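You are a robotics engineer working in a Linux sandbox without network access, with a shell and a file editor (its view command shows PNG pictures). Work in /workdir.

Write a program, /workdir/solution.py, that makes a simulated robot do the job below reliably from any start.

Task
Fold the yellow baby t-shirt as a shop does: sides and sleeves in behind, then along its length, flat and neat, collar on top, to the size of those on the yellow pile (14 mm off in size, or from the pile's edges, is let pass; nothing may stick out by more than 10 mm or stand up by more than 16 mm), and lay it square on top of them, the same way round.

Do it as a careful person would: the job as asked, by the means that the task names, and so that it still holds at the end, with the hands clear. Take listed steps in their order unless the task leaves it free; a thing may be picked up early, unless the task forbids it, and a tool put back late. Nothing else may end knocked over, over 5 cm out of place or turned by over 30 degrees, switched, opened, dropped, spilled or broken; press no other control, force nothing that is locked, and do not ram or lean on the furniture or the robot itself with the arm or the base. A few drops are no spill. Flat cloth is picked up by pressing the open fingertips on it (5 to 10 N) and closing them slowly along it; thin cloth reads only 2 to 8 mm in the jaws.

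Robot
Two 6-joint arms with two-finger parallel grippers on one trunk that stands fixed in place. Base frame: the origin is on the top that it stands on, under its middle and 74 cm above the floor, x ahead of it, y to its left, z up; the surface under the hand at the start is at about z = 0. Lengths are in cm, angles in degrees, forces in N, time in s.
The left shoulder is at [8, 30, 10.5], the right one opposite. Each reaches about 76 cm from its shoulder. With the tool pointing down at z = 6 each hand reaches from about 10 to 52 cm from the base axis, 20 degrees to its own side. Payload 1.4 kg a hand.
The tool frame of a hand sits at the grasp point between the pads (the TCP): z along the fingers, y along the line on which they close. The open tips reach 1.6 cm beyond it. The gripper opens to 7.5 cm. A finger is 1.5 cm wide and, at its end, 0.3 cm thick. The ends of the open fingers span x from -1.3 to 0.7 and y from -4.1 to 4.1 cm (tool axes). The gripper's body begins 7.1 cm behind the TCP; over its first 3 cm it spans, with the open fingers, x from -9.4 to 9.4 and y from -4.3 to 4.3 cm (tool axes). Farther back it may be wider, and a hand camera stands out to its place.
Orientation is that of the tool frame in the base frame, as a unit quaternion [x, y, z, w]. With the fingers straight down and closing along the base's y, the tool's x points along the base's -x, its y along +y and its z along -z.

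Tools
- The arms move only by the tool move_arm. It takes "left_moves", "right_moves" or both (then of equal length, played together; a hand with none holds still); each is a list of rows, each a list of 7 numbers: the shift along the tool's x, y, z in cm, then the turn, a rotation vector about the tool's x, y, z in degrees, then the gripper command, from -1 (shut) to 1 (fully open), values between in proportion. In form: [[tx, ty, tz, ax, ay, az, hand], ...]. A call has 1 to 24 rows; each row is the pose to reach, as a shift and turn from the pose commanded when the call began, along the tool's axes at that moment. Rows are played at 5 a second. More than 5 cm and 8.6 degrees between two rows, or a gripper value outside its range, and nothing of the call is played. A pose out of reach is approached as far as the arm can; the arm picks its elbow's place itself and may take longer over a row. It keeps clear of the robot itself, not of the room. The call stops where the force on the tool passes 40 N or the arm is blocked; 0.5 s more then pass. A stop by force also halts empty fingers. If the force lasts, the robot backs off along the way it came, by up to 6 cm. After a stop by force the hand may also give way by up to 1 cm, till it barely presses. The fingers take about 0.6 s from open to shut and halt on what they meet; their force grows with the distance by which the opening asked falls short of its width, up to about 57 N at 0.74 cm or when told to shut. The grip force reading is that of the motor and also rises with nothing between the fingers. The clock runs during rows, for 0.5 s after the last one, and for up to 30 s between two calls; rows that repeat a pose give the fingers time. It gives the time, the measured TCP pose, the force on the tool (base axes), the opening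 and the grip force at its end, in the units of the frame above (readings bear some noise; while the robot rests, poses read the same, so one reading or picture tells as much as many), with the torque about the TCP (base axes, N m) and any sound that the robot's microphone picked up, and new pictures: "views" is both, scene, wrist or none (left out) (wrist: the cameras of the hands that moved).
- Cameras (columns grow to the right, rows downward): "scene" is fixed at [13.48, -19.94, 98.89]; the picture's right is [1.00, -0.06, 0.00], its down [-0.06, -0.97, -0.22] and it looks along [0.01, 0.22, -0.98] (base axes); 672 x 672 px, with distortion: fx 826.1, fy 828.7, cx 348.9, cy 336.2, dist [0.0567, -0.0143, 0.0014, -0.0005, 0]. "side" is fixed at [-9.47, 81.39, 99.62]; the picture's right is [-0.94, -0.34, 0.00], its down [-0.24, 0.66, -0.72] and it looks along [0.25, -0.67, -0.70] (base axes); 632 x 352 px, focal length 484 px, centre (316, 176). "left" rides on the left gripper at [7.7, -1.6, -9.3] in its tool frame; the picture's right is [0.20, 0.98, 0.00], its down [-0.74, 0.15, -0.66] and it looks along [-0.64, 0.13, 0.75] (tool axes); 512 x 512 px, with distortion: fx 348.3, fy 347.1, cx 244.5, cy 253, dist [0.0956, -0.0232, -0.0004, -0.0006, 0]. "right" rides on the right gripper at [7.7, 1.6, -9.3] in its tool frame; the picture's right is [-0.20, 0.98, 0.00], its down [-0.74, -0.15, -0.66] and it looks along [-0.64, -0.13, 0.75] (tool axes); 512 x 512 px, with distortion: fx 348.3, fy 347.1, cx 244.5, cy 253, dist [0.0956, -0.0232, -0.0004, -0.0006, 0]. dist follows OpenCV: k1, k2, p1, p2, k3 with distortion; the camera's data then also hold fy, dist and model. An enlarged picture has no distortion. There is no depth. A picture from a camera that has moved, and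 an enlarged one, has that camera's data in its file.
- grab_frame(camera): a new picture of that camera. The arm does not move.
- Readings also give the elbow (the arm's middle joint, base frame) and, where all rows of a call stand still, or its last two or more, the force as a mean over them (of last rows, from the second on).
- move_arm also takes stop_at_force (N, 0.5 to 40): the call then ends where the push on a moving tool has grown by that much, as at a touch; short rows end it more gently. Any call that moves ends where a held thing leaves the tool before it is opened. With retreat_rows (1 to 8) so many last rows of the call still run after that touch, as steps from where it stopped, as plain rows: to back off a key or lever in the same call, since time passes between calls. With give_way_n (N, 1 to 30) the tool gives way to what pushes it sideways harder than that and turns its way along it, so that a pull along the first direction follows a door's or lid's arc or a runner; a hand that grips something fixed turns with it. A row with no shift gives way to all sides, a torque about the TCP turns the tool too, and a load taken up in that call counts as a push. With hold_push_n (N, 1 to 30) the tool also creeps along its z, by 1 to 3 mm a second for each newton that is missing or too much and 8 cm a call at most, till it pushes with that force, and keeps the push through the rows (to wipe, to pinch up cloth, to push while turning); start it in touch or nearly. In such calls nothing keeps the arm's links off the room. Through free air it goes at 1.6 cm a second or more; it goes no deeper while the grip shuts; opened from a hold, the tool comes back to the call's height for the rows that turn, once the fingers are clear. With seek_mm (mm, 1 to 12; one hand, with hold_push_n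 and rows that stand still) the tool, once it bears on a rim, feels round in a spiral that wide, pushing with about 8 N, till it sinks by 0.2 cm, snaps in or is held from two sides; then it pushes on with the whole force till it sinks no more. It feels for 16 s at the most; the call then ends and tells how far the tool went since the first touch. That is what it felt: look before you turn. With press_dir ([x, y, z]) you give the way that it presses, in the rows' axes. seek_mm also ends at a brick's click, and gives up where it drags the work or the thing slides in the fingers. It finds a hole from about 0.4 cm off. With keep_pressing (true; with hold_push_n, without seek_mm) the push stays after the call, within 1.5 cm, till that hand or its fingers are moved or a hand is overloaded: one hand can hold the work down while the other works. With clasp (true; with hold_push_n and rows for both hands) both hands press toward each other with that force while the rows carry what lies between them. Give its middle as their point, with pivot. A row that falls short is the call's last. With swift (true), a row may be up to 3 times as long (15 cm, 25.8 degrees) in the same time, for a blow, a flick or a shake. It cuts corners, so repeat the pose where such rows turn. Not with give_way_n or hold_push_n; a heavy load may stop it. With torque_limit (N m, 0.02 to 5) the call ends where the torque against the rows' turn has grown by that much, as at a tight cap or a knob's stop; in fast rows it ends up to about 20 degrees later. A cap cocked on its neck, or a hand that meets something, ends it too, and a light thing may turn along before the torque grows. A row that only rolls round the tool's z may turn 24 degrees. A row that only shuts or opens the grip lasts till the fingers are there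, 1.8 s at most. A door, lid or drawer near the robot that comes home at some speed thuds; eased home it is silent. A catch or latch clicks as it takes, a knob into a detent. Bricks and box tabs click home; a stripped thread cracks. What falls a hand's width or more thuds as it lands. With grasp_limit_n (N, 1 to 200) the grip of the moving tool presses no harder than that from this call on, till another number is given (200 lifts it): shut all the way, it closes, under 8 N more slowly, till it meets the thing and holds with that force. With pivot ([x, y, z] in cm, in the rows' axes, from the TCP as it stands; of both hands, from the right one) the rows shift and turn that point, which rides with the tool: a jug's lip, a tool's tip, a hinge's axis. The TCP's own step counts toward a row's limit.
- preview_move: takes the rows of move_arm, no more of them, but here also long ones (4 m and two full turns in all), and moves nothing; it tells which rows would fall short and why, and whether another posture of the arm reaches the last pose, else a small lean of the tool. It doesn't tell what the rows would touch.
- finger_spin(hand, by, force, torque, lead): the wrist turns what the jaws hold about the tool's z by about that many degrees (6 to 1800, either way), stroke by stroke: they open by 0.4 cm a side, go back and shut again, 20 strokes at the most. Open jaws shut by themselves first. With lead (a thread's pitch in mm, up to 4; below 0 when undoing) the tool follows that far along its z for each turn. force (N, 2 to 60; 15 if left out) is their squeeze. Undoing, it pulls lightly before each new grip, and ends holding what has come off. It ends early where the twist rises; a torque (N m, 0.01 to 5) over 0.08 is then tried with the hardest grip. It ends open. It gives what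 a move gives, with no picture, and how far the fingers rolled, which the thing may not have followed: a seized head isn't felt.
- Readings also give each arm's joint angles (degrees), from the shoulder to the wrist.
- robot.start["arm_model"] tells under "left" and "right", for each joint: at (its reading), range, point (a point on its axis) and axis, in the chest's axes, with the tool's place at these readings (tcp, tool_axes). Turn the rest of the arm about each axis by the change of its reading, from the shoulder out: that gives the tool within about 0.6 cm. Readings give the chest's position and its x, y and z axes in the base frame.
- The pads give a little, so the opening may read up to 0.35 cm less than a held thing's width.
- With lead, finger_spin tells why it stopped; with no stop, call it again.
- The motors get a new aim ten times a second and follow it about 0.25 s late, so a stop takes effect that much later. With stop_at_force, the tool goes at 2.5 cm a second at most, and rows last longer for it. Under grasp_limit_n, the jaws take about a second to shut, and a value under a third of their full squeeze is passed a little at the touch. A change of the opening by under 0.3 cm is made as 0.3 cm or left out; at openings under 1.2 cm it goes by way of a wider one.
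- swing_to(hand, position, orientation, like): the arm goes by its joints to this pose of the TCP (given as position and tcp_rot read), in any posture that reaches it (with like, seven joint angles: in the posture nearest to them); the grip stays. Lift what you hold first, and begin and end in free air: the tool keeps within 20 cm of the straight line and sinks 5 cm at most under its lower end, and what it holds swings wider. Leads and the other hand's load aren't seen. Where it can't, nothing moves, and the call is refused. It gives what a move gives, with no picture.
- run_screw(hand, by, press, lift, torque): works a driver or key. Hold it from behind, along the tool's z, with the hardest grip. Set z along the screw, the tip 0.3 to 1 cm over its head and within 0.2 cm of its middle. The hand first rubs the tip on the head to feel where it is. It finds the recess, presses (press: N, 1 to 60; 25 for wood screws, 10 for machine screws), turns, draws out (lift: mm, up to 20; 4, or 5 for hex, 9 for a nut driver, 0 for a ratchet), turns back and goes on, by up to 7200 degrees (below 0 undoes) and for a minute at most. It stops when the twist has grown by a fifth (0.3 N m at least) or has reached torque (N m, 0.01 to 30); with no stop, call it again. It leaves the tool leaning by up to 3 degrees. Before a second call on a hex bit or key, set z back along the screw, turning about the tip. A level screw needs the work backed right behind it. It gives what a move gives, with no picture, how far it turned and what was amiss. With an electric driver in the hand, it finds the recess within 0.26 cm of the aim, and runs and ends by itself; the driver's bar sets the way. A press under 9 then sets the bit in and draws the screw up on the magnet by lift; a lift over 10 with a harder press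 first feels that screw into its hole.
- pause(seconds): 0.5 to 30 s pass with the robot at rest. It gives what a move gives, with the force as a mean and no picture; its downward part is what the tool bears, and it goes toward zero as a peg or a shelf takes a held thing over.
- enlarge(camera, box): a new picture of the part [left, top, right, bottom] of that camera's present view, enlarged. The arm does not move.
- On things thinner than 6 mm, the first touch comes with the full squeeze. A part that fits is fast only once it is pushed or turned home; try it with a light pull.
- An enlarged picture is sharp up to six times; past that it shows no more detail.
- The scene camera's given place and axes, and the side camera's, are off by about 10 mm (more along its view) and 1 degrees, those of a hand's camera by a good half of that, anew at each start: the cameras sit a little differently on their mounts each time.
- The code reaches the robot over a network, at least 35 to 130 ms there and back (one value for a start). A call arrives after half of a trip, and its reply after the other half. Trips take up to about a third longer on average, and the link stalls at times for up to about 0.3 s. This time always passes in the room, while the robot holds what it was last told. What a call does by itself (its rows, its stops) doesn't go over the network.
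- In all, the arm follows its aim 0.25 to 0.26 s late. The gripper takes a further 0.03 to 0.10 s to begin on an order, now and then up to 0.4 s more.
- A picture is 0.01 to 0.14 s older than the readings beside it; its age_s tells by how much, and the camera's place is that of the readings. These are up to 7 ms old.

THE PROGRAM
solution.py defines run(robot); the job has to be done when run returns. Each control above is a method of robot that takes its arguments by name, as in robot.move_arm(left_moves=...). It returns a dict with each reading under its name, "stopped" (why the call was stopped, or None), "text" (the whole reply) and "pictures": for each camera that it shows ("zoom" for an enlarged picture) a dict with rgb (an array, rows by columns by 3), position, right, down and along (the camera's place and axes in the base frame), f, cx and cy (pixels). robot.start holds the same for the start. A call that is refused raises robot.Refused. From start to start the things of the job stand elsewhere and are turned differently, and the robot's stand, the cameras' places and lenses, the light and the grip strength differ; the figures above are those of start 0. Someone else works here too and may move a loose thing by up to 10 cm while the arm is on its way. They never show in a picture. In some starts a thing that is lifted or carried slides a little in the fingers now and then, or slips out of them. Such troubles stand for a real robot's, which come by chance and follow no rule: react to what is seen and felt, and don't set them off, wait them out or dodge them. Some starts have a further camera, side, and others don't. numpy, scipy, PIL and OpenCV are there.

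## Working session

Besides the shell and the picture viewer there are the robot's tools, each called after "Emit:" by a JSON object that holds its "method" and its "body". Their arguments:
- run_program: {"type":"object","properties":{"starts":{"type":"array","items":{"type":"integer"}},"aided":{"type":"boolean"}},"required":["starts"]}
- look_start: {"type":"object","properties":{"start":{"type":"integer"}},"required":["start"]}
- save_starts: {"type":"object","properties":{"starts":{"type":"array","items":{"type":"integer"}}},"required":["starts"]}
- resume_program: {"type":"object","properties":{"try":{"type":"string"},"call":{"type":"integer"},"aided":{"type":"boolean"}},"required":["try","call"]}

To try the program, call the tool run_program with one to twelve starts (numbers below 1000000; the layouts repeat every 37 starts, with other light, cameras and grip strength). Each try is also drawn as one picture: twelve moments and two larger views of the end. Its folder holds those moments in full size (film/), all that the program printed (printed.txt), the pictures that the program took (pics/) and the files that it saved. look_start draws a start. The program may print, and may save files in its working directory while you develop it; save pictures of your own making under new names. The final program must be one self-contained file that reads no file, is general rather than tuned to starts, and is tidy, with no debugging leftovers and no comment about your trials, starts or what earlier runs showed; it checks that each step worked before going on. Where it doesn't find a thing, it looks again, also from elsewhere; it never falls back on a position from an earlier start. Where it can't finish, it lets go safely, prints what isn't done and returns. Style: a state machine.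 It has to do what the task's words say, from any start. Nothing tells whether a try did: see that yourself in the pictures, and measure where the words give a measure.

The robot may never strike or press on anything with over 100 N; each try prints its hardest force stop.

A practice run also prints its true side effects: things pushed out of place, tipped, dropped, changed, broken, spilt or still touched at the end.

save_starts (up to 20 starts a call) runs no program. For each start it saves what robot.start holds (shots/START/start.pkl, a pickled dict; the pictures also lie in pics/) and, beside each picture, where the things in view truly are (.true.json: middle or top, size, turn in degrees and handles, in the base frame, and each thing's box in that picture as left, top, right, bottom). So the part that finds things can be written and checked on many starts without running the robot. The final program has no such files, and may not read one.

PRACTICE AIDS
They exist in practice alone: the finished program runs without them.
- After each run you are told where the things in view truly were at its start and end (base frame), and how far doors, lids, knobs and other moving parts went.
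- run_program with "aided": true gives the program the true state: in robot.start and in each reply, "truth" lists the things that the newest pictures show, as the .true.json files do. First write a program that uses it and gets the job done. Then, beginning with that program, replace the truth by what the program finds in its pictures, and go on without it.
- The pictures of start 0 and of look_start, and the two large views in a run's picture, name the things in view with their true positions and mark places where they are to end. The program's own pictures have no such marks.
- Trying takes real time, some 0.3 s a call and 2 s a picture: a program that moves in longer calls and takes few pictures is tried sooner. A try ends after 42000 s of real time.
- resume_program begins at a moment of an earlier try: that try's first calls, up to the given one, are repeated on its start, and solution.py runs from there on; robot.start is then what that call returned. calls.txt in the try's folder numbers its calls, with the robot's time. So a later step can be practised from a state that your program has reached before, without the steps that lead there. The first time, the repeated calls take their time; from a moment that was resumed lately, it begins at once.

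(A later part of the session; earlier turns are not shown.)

```bash
cd /workdir && wc -l src/*.py dev/*.py solution.py && cat src/motion.py
```

```text
   251 src/hands.py
   359 src/job.py
   461 src/motion.py
   432 src/vision.py
    15 dev/after.py
    15 dev/draw.py
   127 dev/e.py
     5 dev/ed.py
    13 dev/fake.py
    31 dev/g.py
    13 dev/grid.py
    72 dev/h.py
    89 dev/j.py
    13 dev/k.py
     9 dev/last.py
   129 dev/lib.py
   190 dev/mot.py
   305 dev/p.py
     9 dev/row.py
     7 dev/st.py
    78 dev/steps.py
    13 dev/sum.py
    20 dev/tv.py
    18 dev/x.py
    14 solution.py
  2688 total
import copy
import re

import cv2
import numpy as np
from scipy import ndimage, optimize
from scipy.spatial.transform import Rotation

HANDS = ("left", "right")
SIDE = {"left": 1, "right": -1}
OTHER = {"left": "right", "right": "left"}
PILE_HALF, PILE_HEIGHT = np.array([8.15, 8.9]), 6


class Trouble(Exception):
    """A step did not go as it should."""


# ---------------------------------------------------------------- geometry

def heading(degrees):
    angle = np.radians(degrees)
    return np.stack([np.cos(angle), np.sin(angle)], -1)


def bearing(vector):
    vector = np.asarray(vector)
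    return np.degrees(np.arctan2(vector[..., 1], vector[..., 0]))


def wrap(degrees, period=360):
    return (degrees + period / 2) % period - period / 2


def unit(vector):
    return np.asarray(vector) / max(np.linalg.norm(vector), 1e-9)


def at(point, height):
    return np.array([point[0], point[1], height], float)


def distance(a, b):
    return float(np.linalg.norm(np.subtract(a, b)))


class Frame:
    """Coordinates on the table: across to the left, and along toward the collar."""

    def __init__(self, origin, angle):
        self.origin, self.angle = np.array(origin, float), float(angle)
        self.up, self.left = heading(angle), heading(angle + 90)

    def point(self, across, along):
        return self.origin + np.multiply.outer(across, self.left) + np.multiply.outer(along, self.up)

    def local(self, points):
        return (np.asarray(points) - self.origin) @ np.array([self.left, self.up]).T

    def shifted(self, across, along, turn=0):
        return Frame(self.point(across, along), self.angle + turn)

    def side(self, hand):
        """The sign of across on this hand's side."""
        return SIDE[hand] * np.sign(self.left[1])


# ---------------------------------------------------------------- arms

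DOWN = Rotation.from_quat([0, 1, 0, 0])
TIP = np.array([0, 0, 1.6])
# Balls (x, y, z, radius) round the left hand, from its fingertips, in tool axes.
HAND_BALLS = np.array([[-.5, 3, -4.6, 2.5], [-.5, -3, -4.6, 2.5], [-7, 3.5, -9, 2.5], [-7, -3.5, -9, 2.5],
                       [-2.5, 0, -10, 4], [8.7, -1.8, -12.4, 1.6], [-4.6, 0, -17, 4.2]])
RADII = np.r_[HAND_BALLS[:, 3], 4, 5.2, 3.8, 3.8, 7, 4.5, 4.5, 5]
# Capsules (end, end, radius) round the left half of the robot's fixed parts.
BODY = (((.8, 0, 0), (-.3, 0, 5.7), 5.4), ((-.3, 0, 5.7), (-9, 0, 39), 3.2),
        ((6, 30, 0), (6, 30, 11.8), 6.5), ((5.5, 23.6, 3.5), (5.5, 36.4, 3.5), 5.4))
FARTHEST_X = 55.5


def tool_rotation(turns):
    """Tool orientations from rows of (yaw, lean of the fingers along x, along y)."""
    yaw, along_x, along_y = np.radians(np.atleast_2d(turns)).T
    zero = 0 * yaw
    return (Rotation.from_rotvec(np.c_[along_y, -along_x, zero])
            * Rotation.from_rotvec(np.c_[zero, zero, yaw]) * DOWN)


def tool_turns(rotation):
    """The inverse of tool_rotation."""
    fingers = rotation.apply([0, 0, 1])
    lean = np.degrees(np.arccos(np.clip(-fingers[2], -1, 1))) * unit(fingers[:2])
    upright = (tool_rotation([0, *lean])[0] * DOWN.inv()).inv() * rotation
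    return np.r_[bearing(-upright.apply([1, 0, 0])), lean]


def turn_between(nodes, others):
    """The angle that the tool would turn through from each node to the other, at its fastest rate."""
    shares = np.linspace(0, 1, 5)[:, None, None]
    rotations = [tool_rotation(turns[:, 3:]) for turns in nodes + shares * (others - nodes)]
    return 4 * np.degrees(np.max([(a.inv() * b).magnitude() for a, b in zip(rotations, rotations[1:])], 0))


def body_gap(balls):
    centres = balls[..., :9, :].copy()
    centres[..., 1] = np.abs(centres[..., 1])
    gap = np.inf
    for start, end, radius in BODY:
        axis = np.subtract(end, start)
        share = np.clip((centres - start) @ axis / (axis @ axis), 0, 1)
        apart = np.linalg.norm(centres - start - share[..., None] * axis, axis=-1)
        gap = np.minimum(gap, (apart - radius - RADII[:9]).min((-1, -2)))
    return gap


def arm_gap(balls, others):
    squares = (balls ** 2).sum(-1)[..., None] + (others ** 2).sum(-1)[:, None] - 2 * balls @ others.transpose(0, 2, 1)
    return (np.sqrt(np.maximum(squares, 0)) - RADII[:, None] - RADII).min((-1, -2, -3))


class Arm:
    """Closed-form kinematics of one arm, whose joints may stand at offsets from their readings."""

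    def __init__(self, model, chest):
        joints = [0, 1, 3, 4, 5, 6]
        self.point, self.axis = (np.array(model["point"]) + chest)[joints], np.array(model["axis"])[joints]
        self.range, self.at = np.array(model["range"])[joints], np.array(model["at"])[joints]
        axes, point, axis = np.array(model["tool_axes"]).T, self.point, self.axis
        self.tip, self.rotation = np.array(model["tcp"]) + chest + axes @ TIP, Rotation.from_matrix(axes)
        wrist = point[5] + axis[5] * ((point[4] - point[5]) @ axis[5])
        self.base, self.wrist = point[0][:2], axes.T @ (wrist - self.tip) * [1, 0, 1]
        chain = np.array([[distance(p[:2], self.base), p[2]] for p in (*point[1:4], wrist)])
        self.shoulder, self.links = chain[0], np.linalg.norm(np.diff(chain, axis=0), axis=1)
        self.sign = np.round([axis[0][2], 1, 1, 1, axis[4][0], axis[5][2]])
        self.zero, self.offsets, self.shift = np.zeros(6), np.zeros(6), np.zeros(3)
        self.zero = self.at - self.solve(self.tip, axes[None])[0][0]

    def with_errors(self, errors):
        """This arm with six joint offsets, and with its fingertips off by the other three errors at the first pose."""
        arm = copy.copy(self)
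        arm.offsets = errors[:6]
        arm.shift = self.tip + errors[6:] - arm.forward(self.at[None])[0][0]
        return arm

    def forward(self, angles):
        """The fingertips and the tool's orientation at rows of joint readings."""
        tip, rotation = self.tip, self.rotation
        for point, axis, change in zip(self.point[::-1], self.axis[::-1], (angles + self.offsets - self.at).T[::-1]):
            turn = Rotation.from_rotvec(np.outer(change, axis), degrees=True)
            tip, rotation = point + turn.apply(tip - point), turn * rotation
        return tip + self.shift, rotation

    def radial(self, point):
        return bearing(np.asarray(point)[..., :2] - self.base)

    def solve(self, tip, axes):
        """Joint readings, their least margin to a limit, and the balls round the arm."""
        upper, fore, last = self.links
        wrist = tip - self.shift + axes @ self.wrist
        reach = np.linalg.norm(wrist[:, :2] - self.base, axis=1)
        out = (wrist[:, :2] - self.base) / reach[:, None]
        fingers = axes[:, :, 2]
        sideways = fingers[:, 1] * out[:, 0] - fingers[:, 0] * out[:, 1]
        pitch = np.arctan2(fingers[:, 2], (fingers[:, :2] * out).sum(1))
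        pitch -= 2 * np.pi * (pitch > np.pi / 2)
        knuckle = np.c_[reach - last * np.cos(pitch), wrist[:, 2] - last * np.sin(pitch)]
        span = knuckle - self.shoulder
        cosine = ((span ** 2).sum(1) - upper ** 2 - fore ** 2) / (2 * upper * fore)
        bend = np.arccos(np.clip(cosine, -1, 1))
        rise = np.arctan2(span[:, 1], span[:, 0]) + np.arctan2(fore * np.sin(bend), upper + fore * np.cos(bend))
        normal = np.c_[-np.sin(pitch)[:, None] * out, np.cos(pitch)]
        roll = np.arctan2(-(axes[:, :, 1] * normal).sum(1), -(axes[:, :, 0] * normal).sum(1))
        angles = np.degrees(np.c_[np.arctan2(out[:, 1], out[:, 0]), -rise, bend, rise - bend - pitch,
                                  np.arcsin(np.clip(sideways, -1, 1)), roll]) * self.sign + self.zero - self.offsets
        margin = np.minimum(angles - self.range[:, 0], self.range[:, 1] - angles).min(1)
        margin = np.minimum.reduce([margin, 300 * (.995 - np.abs(cosine)), 4 * (reach - 5)])
        elbow = self.shoulder + upper * np.c_[np.cos(rise), np.sin(rise)]
        shoulder, elbow, knuckle = (np.c_[self.base + p[:, :1] * out, p[:, 1]]
                                    for p in (0 * elbow + self.shoulder, elbow, knuckle))
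        hand = tip[..., None, :] + (axes @ (HAND_BALLS[:, :3] * [1, np.sign(self.base[1]), 1]).T).transpose(0, 2, 1)
        links = [wrist + 6 * normal, knuckle, .7 * knuckle + .3 * elbow, .4 * knuckle + .6 * elbow, elbow,
                 .7 * elbow + .3 * shoulder, .45 * elbow + .55 * shoulder, .2 * elbow + .8 * shoulder]
        return angles, margin, np.concatenate([hand, np.stack(links, 1)], 1)


# ---------------------------------------------------------------- planning and moving

# Weights on straying from the wished yaw, lean along the jaws' line and lean across it, and on swapping the fingers.
FREE, LOOSE, HOLD, STEADY = (0, .1, .1, 0), (.1, .1, .1, 0), (1, .4, .4, 0), (1, 1, 1, 0)
EXACT, AIMED, TOUCH, LEVEL = (3, 6, 6, 0), (20, 40, 40, 500), (4, 80, 4, 0), (150, 200, 400, 0)
YAW_STEPS, LEAN_STEPS = np.arange(-180, 180, 15.), np.arange(-40, 41, 8.)
STRAYS = np.stack(np.meshgrid(YAW_STEPS, LEAN_STEPS, LEAN_STEPS, indexing="ij"), -1)


class Stop:
    """A place on a hand's path: fingertips, the line the jaws close on, and the fingers' lean."""

    def __init__(self, tip, jaws=None, firm=FREE, lean=(0, 0), speed=22):
        self.tip, self.lean = np.array(tip, float), np.array(lean, float)
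        self.jaws, self.firm, self.speed = jaws, firm, speed

    def shifted(self, by):
        return Stop(self.tip + by, self.jaws, self.firm, self.lean, self.speed)


class Plan:
    """Nodes (tip, yaw, lean) for each hand; marks are the nodes of the stops."""

    def __init__(self, nodes, speeds, marks, cost, clash):
        self.nodes, self.speeds, self.marks, self.cost, self.clash = nodes, speeds, marks, cost, clash
        self.done = 0

    @property
    def feasible(self):
        return self.clash < .8


class Motion:
    """Plans hand orientations that keep the arms clear, and plays the paths."""

    def __init__(self, robot):
        self.robot, self.reading = robot, robot.start
        chest = np.array(robot.start["chest position"])
        self.model = {h: Arm(robot.start["arm_model"][h], chest) for h in HANDS}
        self.arm = dict(self.model)
        self.aim = {h: self.measured(h) for h in HANDS}
        self.grip = {h: self.opening(h) for h in HANDS}
        self.pile, self.pile_top, self.astray = None, PILE_HEIGHT, set()

    def opening(self, hand):
        return self.reading[hand + "_opening"]

    def read_pose(self, hand):
        rotation = Rotation.from_quat([self.reading[hand + "_tcp_rot"]])
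        return np.array(self.reading[hand + "_position"]) + rotation.apply(TIP), rotation

    def joints(self, hand):
        tip, rotation = self.read_pose(hand)
        return self.model[hand].solve(tip, rotation.as_matrix())[0]

    def true_node(self, hand, joints):
        tip, rotation = self.arm[hand].forward(joints)
        return np.r_[tip[0], tool_turns(rotation[0])]

    def measured(self, hand):
        return self.true_node(hand, self.joints(hand))

    def tip(self, hand):
        return self.measured(hand)[:3]

    def commands(self, hand, nodes):
        """The TCP places and orientations to ask for, so that the hand truly gets to these nodes."""
        joints = self.arm[hand].solve(nodes[:, :3], tool_rotation(nodes[:, 3:]).as_matrix())[0]
        tips, rotations = self.model[hand].forward(joints)
        return tips - rotations.apply(TIP), rotations

    def correct(self, hand, errors):
        """From now on, allow for these errors of an arm."""
        aim = self.aim[hand]
        joints = self.arm[hand].solve(aim[:3], tool_rotation(aim[3:]).as_matrix())[0]
        self.arm[hand] = self.model[hand].with_errors(errors)
        self.aim[hand] = self.true_node(hand, joints)

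    def postures(self, hand, tip, axes):
        """The joints' margin, and the balls round the arm both as it truly stands and as the robot reads it."""
        joints, margin, balls = self.arm[hand].solve(tip, axes)
        tip, rotation = self.model[hand].forward(joints)
        return margin, np.stack([balls, self.model[hand].solve(tip, rotation.as_matrix())[2]], 1)

    def balls(self, hand, node):
        return self.postures(hand, node[:3], tool_rotation(node[3:]).as_matrix())[1][0]

    def plan(self, paths):
        """paths gives equally many stops for each hand that moves."""
        steps, marks = [], []
        for i in range(len(next(iter(paths.values())))):
            count = 1
            for hand, path in paths.items():
                way = distance(path[i].tip, path[i - 1].tip if i else self.aim[hand][:3])
                free = FREE in (path[i].firm, path[max(i - 1, 0)].firm)
                turn = 0 if free else abs(wrap(path[i].jaws - path[max(i - 1, 0)].jaws))
                count = max(count, int(np.ceil(max(way / 5, turn / 40))), 4 * (free and (i == 0 or way > 8)))
            steps.append(count)
            marks.append(sum(steps))
        wishes = {h: self.wishes(h, path, marks) for h, path in paths.items()}
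        options = {h: [self.options(h, *node) for node in zip(*wishes[h])] for h in paths}
        balls = {h: [self.balls(h, self.aim[h])] * marks[-1] if h not in paths else None for h in HANDS}
        best = None
        for first in paths:
            nodes, costs, trial = {}, {}, dict(balls)
            for hand in (first, OTHER[first], first) if len(paths) == 2 else (first,):
                nodes[hand], trial[hand], costs[hand] = self.search(
                    hand, wishes[hand][0], options[hand], trial[OTHER[hand]])
            cost, clash = sum(c[0] for c in costs.values()), max(c[1] for c in costs.values())
            if best is None or cost < best.cost:
                speeds = np.repeat([stop.speed for stop in paths[first]], steps)
                best = Plan(nodes, speeds, marks, cost, clash)
            if clash <= 0:
                break
        return best

    def wishes(self, hand, path, marks):
        """The wished node, and its weights, at each step of the path; free moves bow round the arm's foot."""
        arm, start, steps = self.arm[hand], self.aim[hand], np.arange(1, marks[-1] + 1)
        stops = np.array([np.r_[start[:3], start[4:]]] + [
            np.r_[s.tip, s.lean + (s.firm[1] <= 1) * np.clip(2 * (s.tip[2] - 13), 0, 50) * heading(arm.radial(s.tip))]
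            for s in path])
        nodes = np.array([np.interp(steps, [0] + marks, column) for column in stops.T]).T
        places, yaws, before = [0], [start[3]], None
        for stop, mark in zip(path, marks):
            if stop.jaws is not None or mark == marks[-1]:
                yaw = arm.radial(stop.tip) if stop.jaws is None else stop.jaws + 90
                held = before is not None and FREE not in (before.firm, stop.firm)
                places.append(mark)
                yaws.append(yaws[-1] + (wrap(stop.jaws - before.jaws) if held else
                                      wrap(yaw - yaws[-1], 360 if stop.firm[3] else 180)))
                before = stop
        firm = np.array([FREE] + [stop.firm for stop in path])
        ahead = np.searchsorted(marks, steps) + 1
        weights = np.where(np.isin(steps, marks)[:, None], firm[ahead], np.minimum(firm[ahead], firm[ahead - 1]))
        reach = np.interp(steps, [0] + marks, np.linalg.norm(stops[:, :2] - arm.base, axis=1))
        turn = np.interp(steps, [0] + marks, arm.radial(stops))
        free = weights[:, 0] == 0
        nodes[free, :2] = (arm.base + reach[:, None] * heading(turn))[free]
        return np.insert(nodes, 3, np.interp(steps, places, yaws), axis=1), weights

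    def options(self, hand, node, weights):
        """Cost, clearance and balls of every orientation near the wished one."""
        strays = STRAYS.reshape(-1, 3)
        usable = np.flatnonzero(np.abs(wrap(strays[:, 0], 180)) <= (45 if weights[0] else 90))
        margin, balls = self.postures(hand, node[:3], tool_rotation(node[3:] + strays[usable]).as_matrix())
        keep = margin >= min(-3, np.sort(margin)[-30])
        usable, strays, margin, balls = usable[keep], strays[usable[keep]], margin[keep], balls[keep]
        under = balls[:, 0, 2:12, 2] - RADII[2:12]
        if self.pile is not None:
            beyond = np.abs(self.pile.local(balls[:, 0, 2:12, :2])) - PILE_HALF
            beside = np.linalg.norm(np.maximum(beyond, 0), axis=-1) - RADII[2:12] - 2
            under = np.minimum(under, np.maximum(beside, under - self.pile_top - 1.5))
        gap = np.minimum.reduce([body_gap(balls), under.min(1) + .5, (margin - 5) / 2,
                                 FARTHEST_X - (balls[:, 0, :, 0] + RADII).max(1) + 1.5])
        along = (strays[:, 1:] * heading(node[3] + strays[:, 0] + 90)).sum(1)
        across = (strays[:, 1:] ** 2).sum(1) - along ** 2
        cost = (weights[0] * (wrap(strays[:, 0], 180) / 20) ** 2 + (weights[1] * along ** 2 + weights[2] * across) / 400
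                + weights[3] * (np.abs(strays[:, 0]) > 90) + .1 * (wrap(node[3] + strays[:, 0] - self.arm[hand].radial(node)) / 90) ** 2)
        return usable, cost, gap, balls

    def search(self, hand, wishes, options, others):
        """The cheapest smooth chain of orientations, by dynamic programming."""
        yaw_change = np.abs(wrap(YAW_STEPS[:, None] - YAW_STEPS))
        lean_cost = ((LEAN_STEPS[:, None] - LEAN_STEPS) / 16) ** 2
        changes = ((yaw_change / 45) ** 2 + 1e4 * (yaw_change > 60), lean_cost, lean_cost)
        total = np.full(STRAYS.shape[:3], 1e6)
        total[tuple(np.array(total.shape) // 2)] = 0
        tables, gaps = [], []
        for k, (usable, cost, gap, balls) in enumerate(options):
            if others is not None:
                gap = np.minimum(gap, arm_gap(balls, others[k]) - .5)
            for axis, change in enumerate(changes):
                total = np.moveaxis((np.moveaxis(total, axis, -1)[..., None] + change).min(-2), -1, axis)
            own = np.full(total.size, 1e5)
            own[usable] = cost + 4 * np.maximum(0, 1.5 - gap) ** 2
            total = total + own.reshape(total.shape)
            tables.append(total)
            gaps.append(gap)
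        nodes, balls, clash, onward = [], [], -np.inf, 0
        for k in reversed(range(len(options))):
            best = np.argmin(tables[k] + onward)
            i, j, m = np.unravel_index(best, total.shape)
            onward = changes[0][i][:, None, None] + changes[1][j][:, None] + changes[2][m]
            option = min(np.searchsorted(options[k][0], best), len(gaps[k]) - 1)
            nodes.insert(0, wishes[k] + np.r_[0, 0, 0, STRAYS[i, j, m]])
            balls.insert(0, options[k][3][option])
            clash = max(clash, -gaps[k][option] if options[k][0][option] == best else 99)
        nodes = np.array([self.aim[hand]] + nodes)
        nodes[:, 3] = np.degrees(np.unwrap(np.radians(nodes[:, 3])))
        return nodes, balls, (total.min(), clash)

    def play(self, plan, upto=-1, **options):
        """Go on along a plan up to one of its stops."""
        if not plan.feasible:
            raise Trouble("no clear path for the arms")
        first, last = plan.done, plan.marks[upto]
        nodes = {h: np.vstack([self.aim[h], n[first + 1:last + 1]]) for h, n in plan.nodes.items()}
        for n in nodes.values():
            n[0, 3] = n[1, 3] + wrap(n[0, 3] - n[1, 3])
        rows = np.full(last - first, 1e-3)
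        for n in nodes.values():
            shifts = np.linalg.norm(np.diff(n[:, :3], axis=0), axis=1)
            rows = np.maximum.reduce([rows, shifts * 5 / plan.speeds[first:last], turn_between(n[:-1], n[1:]) / 7.5])
        clock = np.r_[0, np.cumsum(rows)]
        ends = clock[[0] + [m - first for m in plan.marks if first < m <= last]]
        times = np.concatenate([np.linspace(a, b, int(np.ceil(b - a)) + 1)[1:] for a, b in zip(ends, ends[1:])])
        plan.done = last
        self.send({h: np.array([np.interp(times, clock, c) for c in n.T]).T for h, n in nodes.items()}, **options)

    def go(self, paths, **options):
        self.play(self.plan(paths), **options)

    def shift(self, shifts, rows=1, **options):
        """A short straight move with the orientation kept."""
        self.send({h: self.aim[h] + np.linspace(0, np.r_[by, 0, 0, 0], rows + 1)[1:] for h, by in shifts.items()},
                  **options)

    def send(self, nodes, opening=None, over=1, views="none", **options):
        """Play nodes as rows; the jaws go to the opening over the first rows."""
        detours = 0
        while count := len(next(iter(nodes.values()))):
            moves, grips = {}, {}
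            for hand, n in nodes.items():
                places, rotations = self.commands(hand, np.vstack([self.aim[hand], n[:24]]))
                back = rotations[0].inv()
                grips[hand] = np.interp(np.arange(1, len(places)), [0, over],
                                        [self.grip[hand], self.grip[hand] if opening is None else opening])
                moves[hand + "_moves"] = np.c_[back.apply(places[1:] - places[0]),
                                               (back * rotations[1:]).as_rotvec(degrees=True),
                                               np.clip(grips[hand] / 3.75 - 1, -1, 1)].tolist()
            try:
                self.reading = self.robot.move_arm(**moves, **options, views=views if count <= 24 else "none")
            except self.robot.Refused as refusal:
                raise Trouble(f"move refused: {refusal}")
            short = re.search(r"out of reach[^\n]*?row (\d+)[^\n]*?short by ([\d.]+)", self.reading["text"])
            row = int(short.group(1)) if short else min(count, 24)
            for hand, n in nodes.items():
                self.aim[hand], self.grip[hand] = n[row - 1].copy(), grips[hand][row - 1]
                if self.reading["stopped"] or f"{hand} hand out of reach" in self.reading["text"]:
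                    kept = 3 * (not self.reading["stopped"] and float(short.group(2)) < .8)
                    self.aim[hand][kept:] = self.measured(hand)[kept:]
                    self.astray.add(hand)
            if self.reading["stopped"]:
                raise Trouble(self.reading["stopped"])
            if not short:
                nodes = {h: n[24:] for h, n in nodes.items()}
                continue
            detours += 1
            if row >= count and all(distance(self.aim[h][:3], n[-1, :3]) < 1.5 for h, n in nodes.items()):
                return
            if detours > 3:
                raise Trouble("a pose is out of reach")
            nodes = self.rejoined({h: n[min(row + 1, count - 1):] for h, n in nodes.items()})

    def settle(self):
        """After a move was cut short, command the intended pose anew, since rows count from the last command."""
        while self.astray:
            hand = self.astray.pop()
            places, rotations = self.commands(hand, self.aim[hand][None])
            try:
                self.reading = self.robot.swing_to(
                    hand=hand, position=places[0].tolist(), orientation=rotations[0].as_quat().tolist(),
                    like=list(self.reading[hand + "_joint angles"]))
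            except self.robot.Refused:
                self.aim[hand] = self.measured(hand)

    def rejoined(self, nodes):
        """Nodes with rows put before them that lead there from the present pose."""
        steps = {}
        for hand, n in nodes.items():
            self.aim[hand][3] = n[0, 3] + wrap(self.aim[hand][3] - n[0, 3])
            steps[hand] = n[0] - self.aim[hand]
        rows = 1 + int(max(max(np.linalg.norm(s[:3]) / 3, np.linalg.norm(s[3:]) / 5) for s in steps.values()))
        return {h: np.vstack([np.linspace(self.aim[h], n[0], rows + 1)[1:], n[1:]]) for h, n in nodes.items()}
```

```bash
cd /workdir && cat src/hands.py
```

```text
from vision import *

# ---------------------------------------------------------------- handling cloth

EMPTY = .1
HOVER = 2.2
WIDE = 7.5
SCOOP_LEAN, FLIP_SKEW = 34, 17
CAMERA, SIGHT = np.array([7.7, -1.6, -9.3]), np.array([-.46, .09, .88])
PARK = np.array([15, 50, 14])
SHOWING_PLACES = np.array([[38, 13, 11], [34, -3, 11], [19, 6, 11]])
DIAMOND = np.array([[1, 0, 0], [0, 1, 0], [-1, 0, 0], [0, -1, 0]])


class Grip:
    """Where a hand takes the cloth: a point on its edge, the way into it, how deep, and the fingers' lean that way."""

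    firm, floor, creep = TOUCH, -.8, .4

    def __init__(self, point, inward, bite=2, opening=4, lean=0):
        self.point, self.inward, self.opening = np.array(point), np.array(inward), opening
        self.jaws, self.lean = bearing(inward), self.inward * lean
        self.sweep = at(self.inward * opening / 4, 0)
        self.held = self.point + self.inward * bite
        self.shut = self.held - self.sweep[:2]

    def approach(self, hover=HOVER):
        """Stops high above the cloth, twice just over it for a look and a correction, and pressing on it."""
        over = Stop(at(self.shut, hover), self.jaws, self.firm, self.lean, 14)
        return [Stop(at(self.shut, 8), self.jaws), over, over,
                Stop(at(self.shut, self.floor), self.jaws, self.firm, self.lean, 6)]


class Scoop(Grip):
    """A leaning grip whose lower finger slides in under a thick edge while the upper one comes straight down."""

    firm, floor, creep = LEVEL, -.4, 0

    def __init__(self, point, inward, depth):
        cosine, sine = heading(SCOOP_LEAN)
        opening = (depth + 1.2) / cosine
        super().__init__(point, inward, depth, opening, SCOOP_LEAN)
        self.sweep, self.shut = at(self.inward * cosine, -sine) * opening / 2, self.held


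def arc(start, end, jaws, rise, rest, swing=0, tilt=0, lean=0, roll=0):
    """Stops that carry a held edge over in a bow."""
    middle, way, radius = (start + end) / 2, unit(end - start), distance(start, end) / 2
    return [Stop(at(middle - way * radius * np.cos(np.pi * share) + swing * np.sin(np.pi * share),
                    .4 + (rest - .4) * share + rise * radius * np.sin(np.pi * share)),
                 jaws + roll * share, STEADY, lean - way * tilt * share, speed=14) for share in (.2, .4, .6, .8, 1)]


def leaving(stop, way):
    """Two stops that lead opened fingers off the cloth."""
    return [Stop(stop.tip + at(way, .3 * np.linalg.norm(way)), stop.jaws, STEADY, stop.lean, speed=10),
            Stop(stop.tip + at(1.7 * way, 6), stop.jaws, HOLD, .7 * stop.lean)]


def side_scoops(shape, frame, along, depth, skew=0):
    """Scoops on both side edges, their fingers turned by skew away from the collar."""
    sides = {h: frame.side(h) * frame.left for h in HANDS}
    return {h: Scoop(shape.edge(frame.point(0, along), side), heading(skew) @ [-side, -frame.up], depth)
            for h, side in sides.items()}


def tipped(frame, across, along, height, raised, slope, speed):
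    """A stop for a hand holding a side of face-down cloth whose collar end is raised about the frame's across line.

    The fingers point into the cloth at a slope out of its plane, so the cloth bends at the jaws but is not twisted.
    """
    lengthwise, face = (heading(raised - turn) @ [at(frame.up, 0), [0, 0, 1]] for turn in (0, 90))
    inward = heading(FLIP_SKEW) @ [at(-np.sign(across) * frame.left, 0), -lengthwise]
    fingers, width = heading(slope) @ [inward, face], np.cross(face, inward)
    yaw, *lean = tool_turns(Rotation.from_matrix(np.c_[width, np.cross(fingers, width), fingers]))
    return Stop(at(frame.point(across, along), height), yaw - 90, EXACT, lean, speed)


class Hands(Motion):
    """Looking, pinching and pressing."""

    def __init__(self, robot):
        super().__init__(robot)
        self.calibration = Calibration(robot.start["pictures"]["scene"])
        self.mount = {h: np.zeros(3) for h in HANDS}

    def park(self):
        """Both arms out to their sides, clear of the scene camera's view."""
        places = {h: PARK * [1, SIDE[h], 1] for h in HANDS}
        paths = {h: [Stop(at(self.aim[h], max(self.aim[h][2], 13)), self.aim[h][3] + 90, LOOSE, self.aim[h][4:] / 2),
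                     Stop(places[h])] for h in HANDS if distance(self.aim[h][:3], places[h]) > 2}
        if paths:
            self.go(paths)
        self.settle()

    def scene(self):
        view = self.calibration.view(self.robot.grab_frame(camera="scene")["pictures"]["scene"])
        for hand in HANDS:
            view.blank_balls(self.balls(hand, self.aim[hand])[0, 6:], RADII[6:] + .5)
        return view

    def calibrate(self, hand):
        """Show the shut fingertips to the scene camera in several postures, to learn the errors of the arm."""
        self.park()
        empty, joints, pixels = self.scene(), [], []
        for i, place in enumerate(SHOWING_PLACES * [1, SIDE[hand], 1]):
            for turn in (-1) ** i * np.array([-70, -15, 15, 70]):
                way = self.arm[hand].radial(place) + turn
                self.go({hand: [Stop(place, way + 180 * (turn > 0), AIMED, 55 * heading(way))]}, opening=0)
                tip, fingers = self.tip(hand), at(heading(way), -.7)
                pixel = sighted_tip(self.scene(), empty, tip, fingers) if empty.sees(tip + 4 * DIAMOND) else None
                if pixel is not None:
                    joints.append(self.joints(hand)[0])
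                    pixels.append(pixel)
        errors, agreeing = arm_errors(self.model[hand], empty, np.array(joints), pixels) if pixels else (None, 0)
        self.log("NOTE cal", hand[0], np.round(errors, 1), agreeing, len(pixels)); self.sightings = {**getattr(self, "sightings", {}), hand: (joints, pixels)}
        if agreeing < 5:
            raise Trouble(f"the {hand} fingertips are not seen")
        self.correct(hand, errors)

    def wrist(self, hand):
        """The view of a hand's camera after the last move, set right by the fingertips in it."""
        view = View(self.reading.get("pictures", {}).get(hand) or self.robot.grab_frame(camera=hand)["pictures"][hand])
        (tip, rotation), (true_tip, true_rotation) = self.read_pose(hand), self.arm[hand].forward(self.joints(hand))
        error = mount_error(view, tip[0] - rotation[0].apply(TIP), rotation[0], self.opening(hand))
        if error is not None:
            self.mount[hand] = error
        view = view.moved(np.r_[self.mount[hand] @ view.axes, 0, 0, 0])
        return view.moved(np.r_[true_tip[0] - tip[0], (true_rotation * rotation.inv())[0].as_rotvec(degrees=True)], tip[0])

    def overlook(self, point):
        """The view of the nearer hand's camera from straight above a point, as high as the arm can hold it."""
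        hand = "left" if point[1] > 5 else "right"
        point = point + max(25 - distance(point, self.arm[hand].base), 0) * unit(point - self.arm[hand].base)
        camera, sight = CAMERA * [1, SIDE[hand], 1] - TIP, SIGHT * [1, SIDE[hand], 1]
        level = Rotation.align_vectors([[0, 0, -1]], [sight])[0]
        rotations = Rotation.from_euler("z", np.arange(0, 360, 10)[:, None], degrees=True) * level
        for height in range(35, 24, -1):
            tips = at(point, height) - rotations.apply(camera)
            margin, balls = self.postures(hand, tips, rotations.as_matrix())
            room = np.minimum.reduce([margin / 3, body_gap(balls), FARTHEST_X - (balls[:, 0, :, 0] + RADII).max(1) + 2])
            if room.max() > 2.5:
                break
        best = np.argmax(room)
        yaw, *lean = tool_turns(rotations[best])
        self.go({hand: [Stop(tips[best], yaw - 90, AIMED, lean)]}, opening=WIDE, views="wrist")
        return self.wrist(hand)

    def offset(self, hand, shape):
        """How far the cloth near a hovering hand lies from where the scene picture had it."""
        view, tip = self.wrist(hand).blank(self.pile, PILE_HALF + 1.5, PILE_HEIGHT + .5), self.tip(hand)
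        doubt = 2 if shape.map.view.sees(tip + DIAMOND * 4) else 3
        _, shift, fit = register(view, tip, shape, 8, doubt)
        self.log('REG', hand, shift.round(1), round(fit, 2))
        return -shift if fit > .8 and np.linalg.norm(shift) < doubt else np.zeros(2)

    def confirm(self, shape):
        """Make sure that the cloth still lies where it was seen."""
        now = Map([self.scene()], shape.map.height)
        probes = shape.outline[shape.seen], shape.outward[shape.seen]
        inside, outside = (look_up(now.labels, probes[0] + depth * probes[1]) for depth in (-1.5, 1.5))
        before = look_up(shape.map.labels, probes[0] + 1.5 * probes[1])
        if np.mean((inside == TABLE) | ((outside == CLOTH) & (before == TABLE))) > .12:
            raise Trouble("the shirt has been moved")

    def plan_grips(self, paths, grips, pressing):
        """Plan with the hands where their jaws will shut, then set them back by the sweep until they press."""
        plan = self.plan(paths)
        for hand, grip in grips.items():
            plan.nodes[hand][1:plan.marks[pressing] + 1, :3] -= grip.sweep
        return plan

    def take(self, paths, grips, shape, thin=True):
        """Pinch at the paths' fourth stop and return the rest; thin cloth is first checked with the wrist cameras."""
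        self.play(self.plan_grips(paths, grips, 3), 1, opening=max(g.opening for g in grips.values()),
                  views="wrist" if thin else "none")
        self.confirm(shape)
        shifts = {h: at(self.offset(h, shape) + self.aim[h][:2] - self.tip(h)[:2], 0) if thin else 0 for h in grips}
        plan = self.plan_grips({h: [stop.shifted(shifts[h]) for stop in paths[h][2:]] for h in grips}, grips, 1)
        self.play(plan, 1)
        self.pinch(grips)
        return plan

    def touch(self, hands, lag=.8):
        """Lower the hands until the table holds each back by about this much."""
        for _ in range(3):
            missing = {h: lag - (self.tip(h)[2] - self.aim[h][2]) for h in hands}
            deeper = {h: (0, 0, -gap) for h, gap in missing.items() if gap > .35}
            if deeper:
                self.shift(deeper, rows=2)

    def pinch(self, grips):
        """Close pressing fingers along the cloth; where they stay empty, reach a little farther in."""
        scooping = any(isinstance(g, Scoop) for g in grips.values())
        rows = 5 if scooping else 2
        for attempt in range(3):
            if attempt:
                self.shift({h: (0, 0, 0) for h in grips}, opening=max(g.opening for g in grips.values()))
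                self.shift({h: at(g.creep * g.inward, 3) - g.sweep for h, g in grips.items()}, rows=2)
                self.shift({h: at(g.creep * g.inward, -3.1) for h, g in grips.items()}, rows=3)
            self.touch(grips)
            if scooping:
                self.send({h: np.r_[self.aim[h][:2], self.tip(h)[2] + .2, self.aim[h][3:]]
                           + np.linspace(0, np.r_[g.sweep[:2], .1, 0, 0, 0], 4) for h, g in grips.items()})
            self.shift({h: g.sweep * ([0, 0, 1] if scooping else 1) for h, g in grips.items()},
                       rows=rows, opening=0, over=rows)
            grips = {h: g for h, g in grips.items() if self.opening(h) < EMPTY}
            if not grips:
                return
        raise Trouble("the fingers do not get hold of the cloth")

    def let_go(self, plan, opening=2):
        """Carry on to the last stop but two, open the fingers there, and lead them away."""
        self.play(plan, -3)
        self.shift({h: (0, 0, 0) for h in plan.nodes}, opening=opening)
        self.play(plan)

    def drag(self, way, height, turn=0):
        """Press open fingertips on something and draw it along, with the hand and jaws' line that suit best."""
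        lengths = np.r_[0, np.cumsum(np.linalg.norm(np.diff(way, axis=0), axis=1))]
        plans, start, shares = [], way[0], lengths / max(lengths[-1], 1e-6)
        for hand in (h for h in HANDS if distance(self.arm[h].base, start) < 55):
            for jaws in self.arm[hand].radial(np.mean(way, 0)) - turn / 2 + np.array([90, 45, 0, -45]):
                plans.append(self.plan({hand: [
                    Stop(at(start, height + 8), jaws), Stop(at(start, height + 4), jaws, TOUCH, speed=14),
                    *(Stop(at(point, height), jaws + turn * share, TOUCH, speed=8) for point, share in zip(way, shares)),
                    Stop(at(way[-1], height + 8), jaws + turn, HOLD)]}))
        if not plans:
            raise Trouble("something lies out of reach")
        self.play(min(plans, key=lambda plan: plan.cost), opening=WIDE)

    def pressing(self, frame, spots, floor, toward):
        """A plan for one hand that comes down at each of some places in a frame, and slides to the same in another."""
        hand = min(HANDS, key=lambda h: abs(distance(self.arm[h].base, frame.point(*np.mean(spots, 0))) - 30))
        path = [Stop(at(frame.point(*spots[0]), floor + 8), frame.angle + 90)]
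        for spot in spots:
            path += [Stop(at(place.point(*spot), floor + height), frame.angle + 90, TOUCH, speed=speed)
                     for place, height, speed in ((frame, 4.5, 22), (frame, 0, 10), (toward, -.05, 3), (toward, 4.5, 22))]
        return self.plan({hand: path})

    def pat(self, frame, spots, floor, opening, toward=None):
        """Press cloth flat with two fingertips; with a second frame, inch it over to there."""
        self.play(self.pressing(frame, spots, floor, toward or frame), opening=opening)

    def stretch(self, frame, spots, floor):
        """Draw slack out of cloth by spreading two pressing fingertips on it."""
        plan = self.pressing(frame, spots, floor, frame)
        for i in range(len(spots)):
            self.play(plan, 4 * i + 2, opening=4.2)
            self.shift({h: (0, 0, 0) for h in plan.nodes}, rows=2, opening=WIDE, over=2)
            self.play(plan, 4 * i + 4)
```

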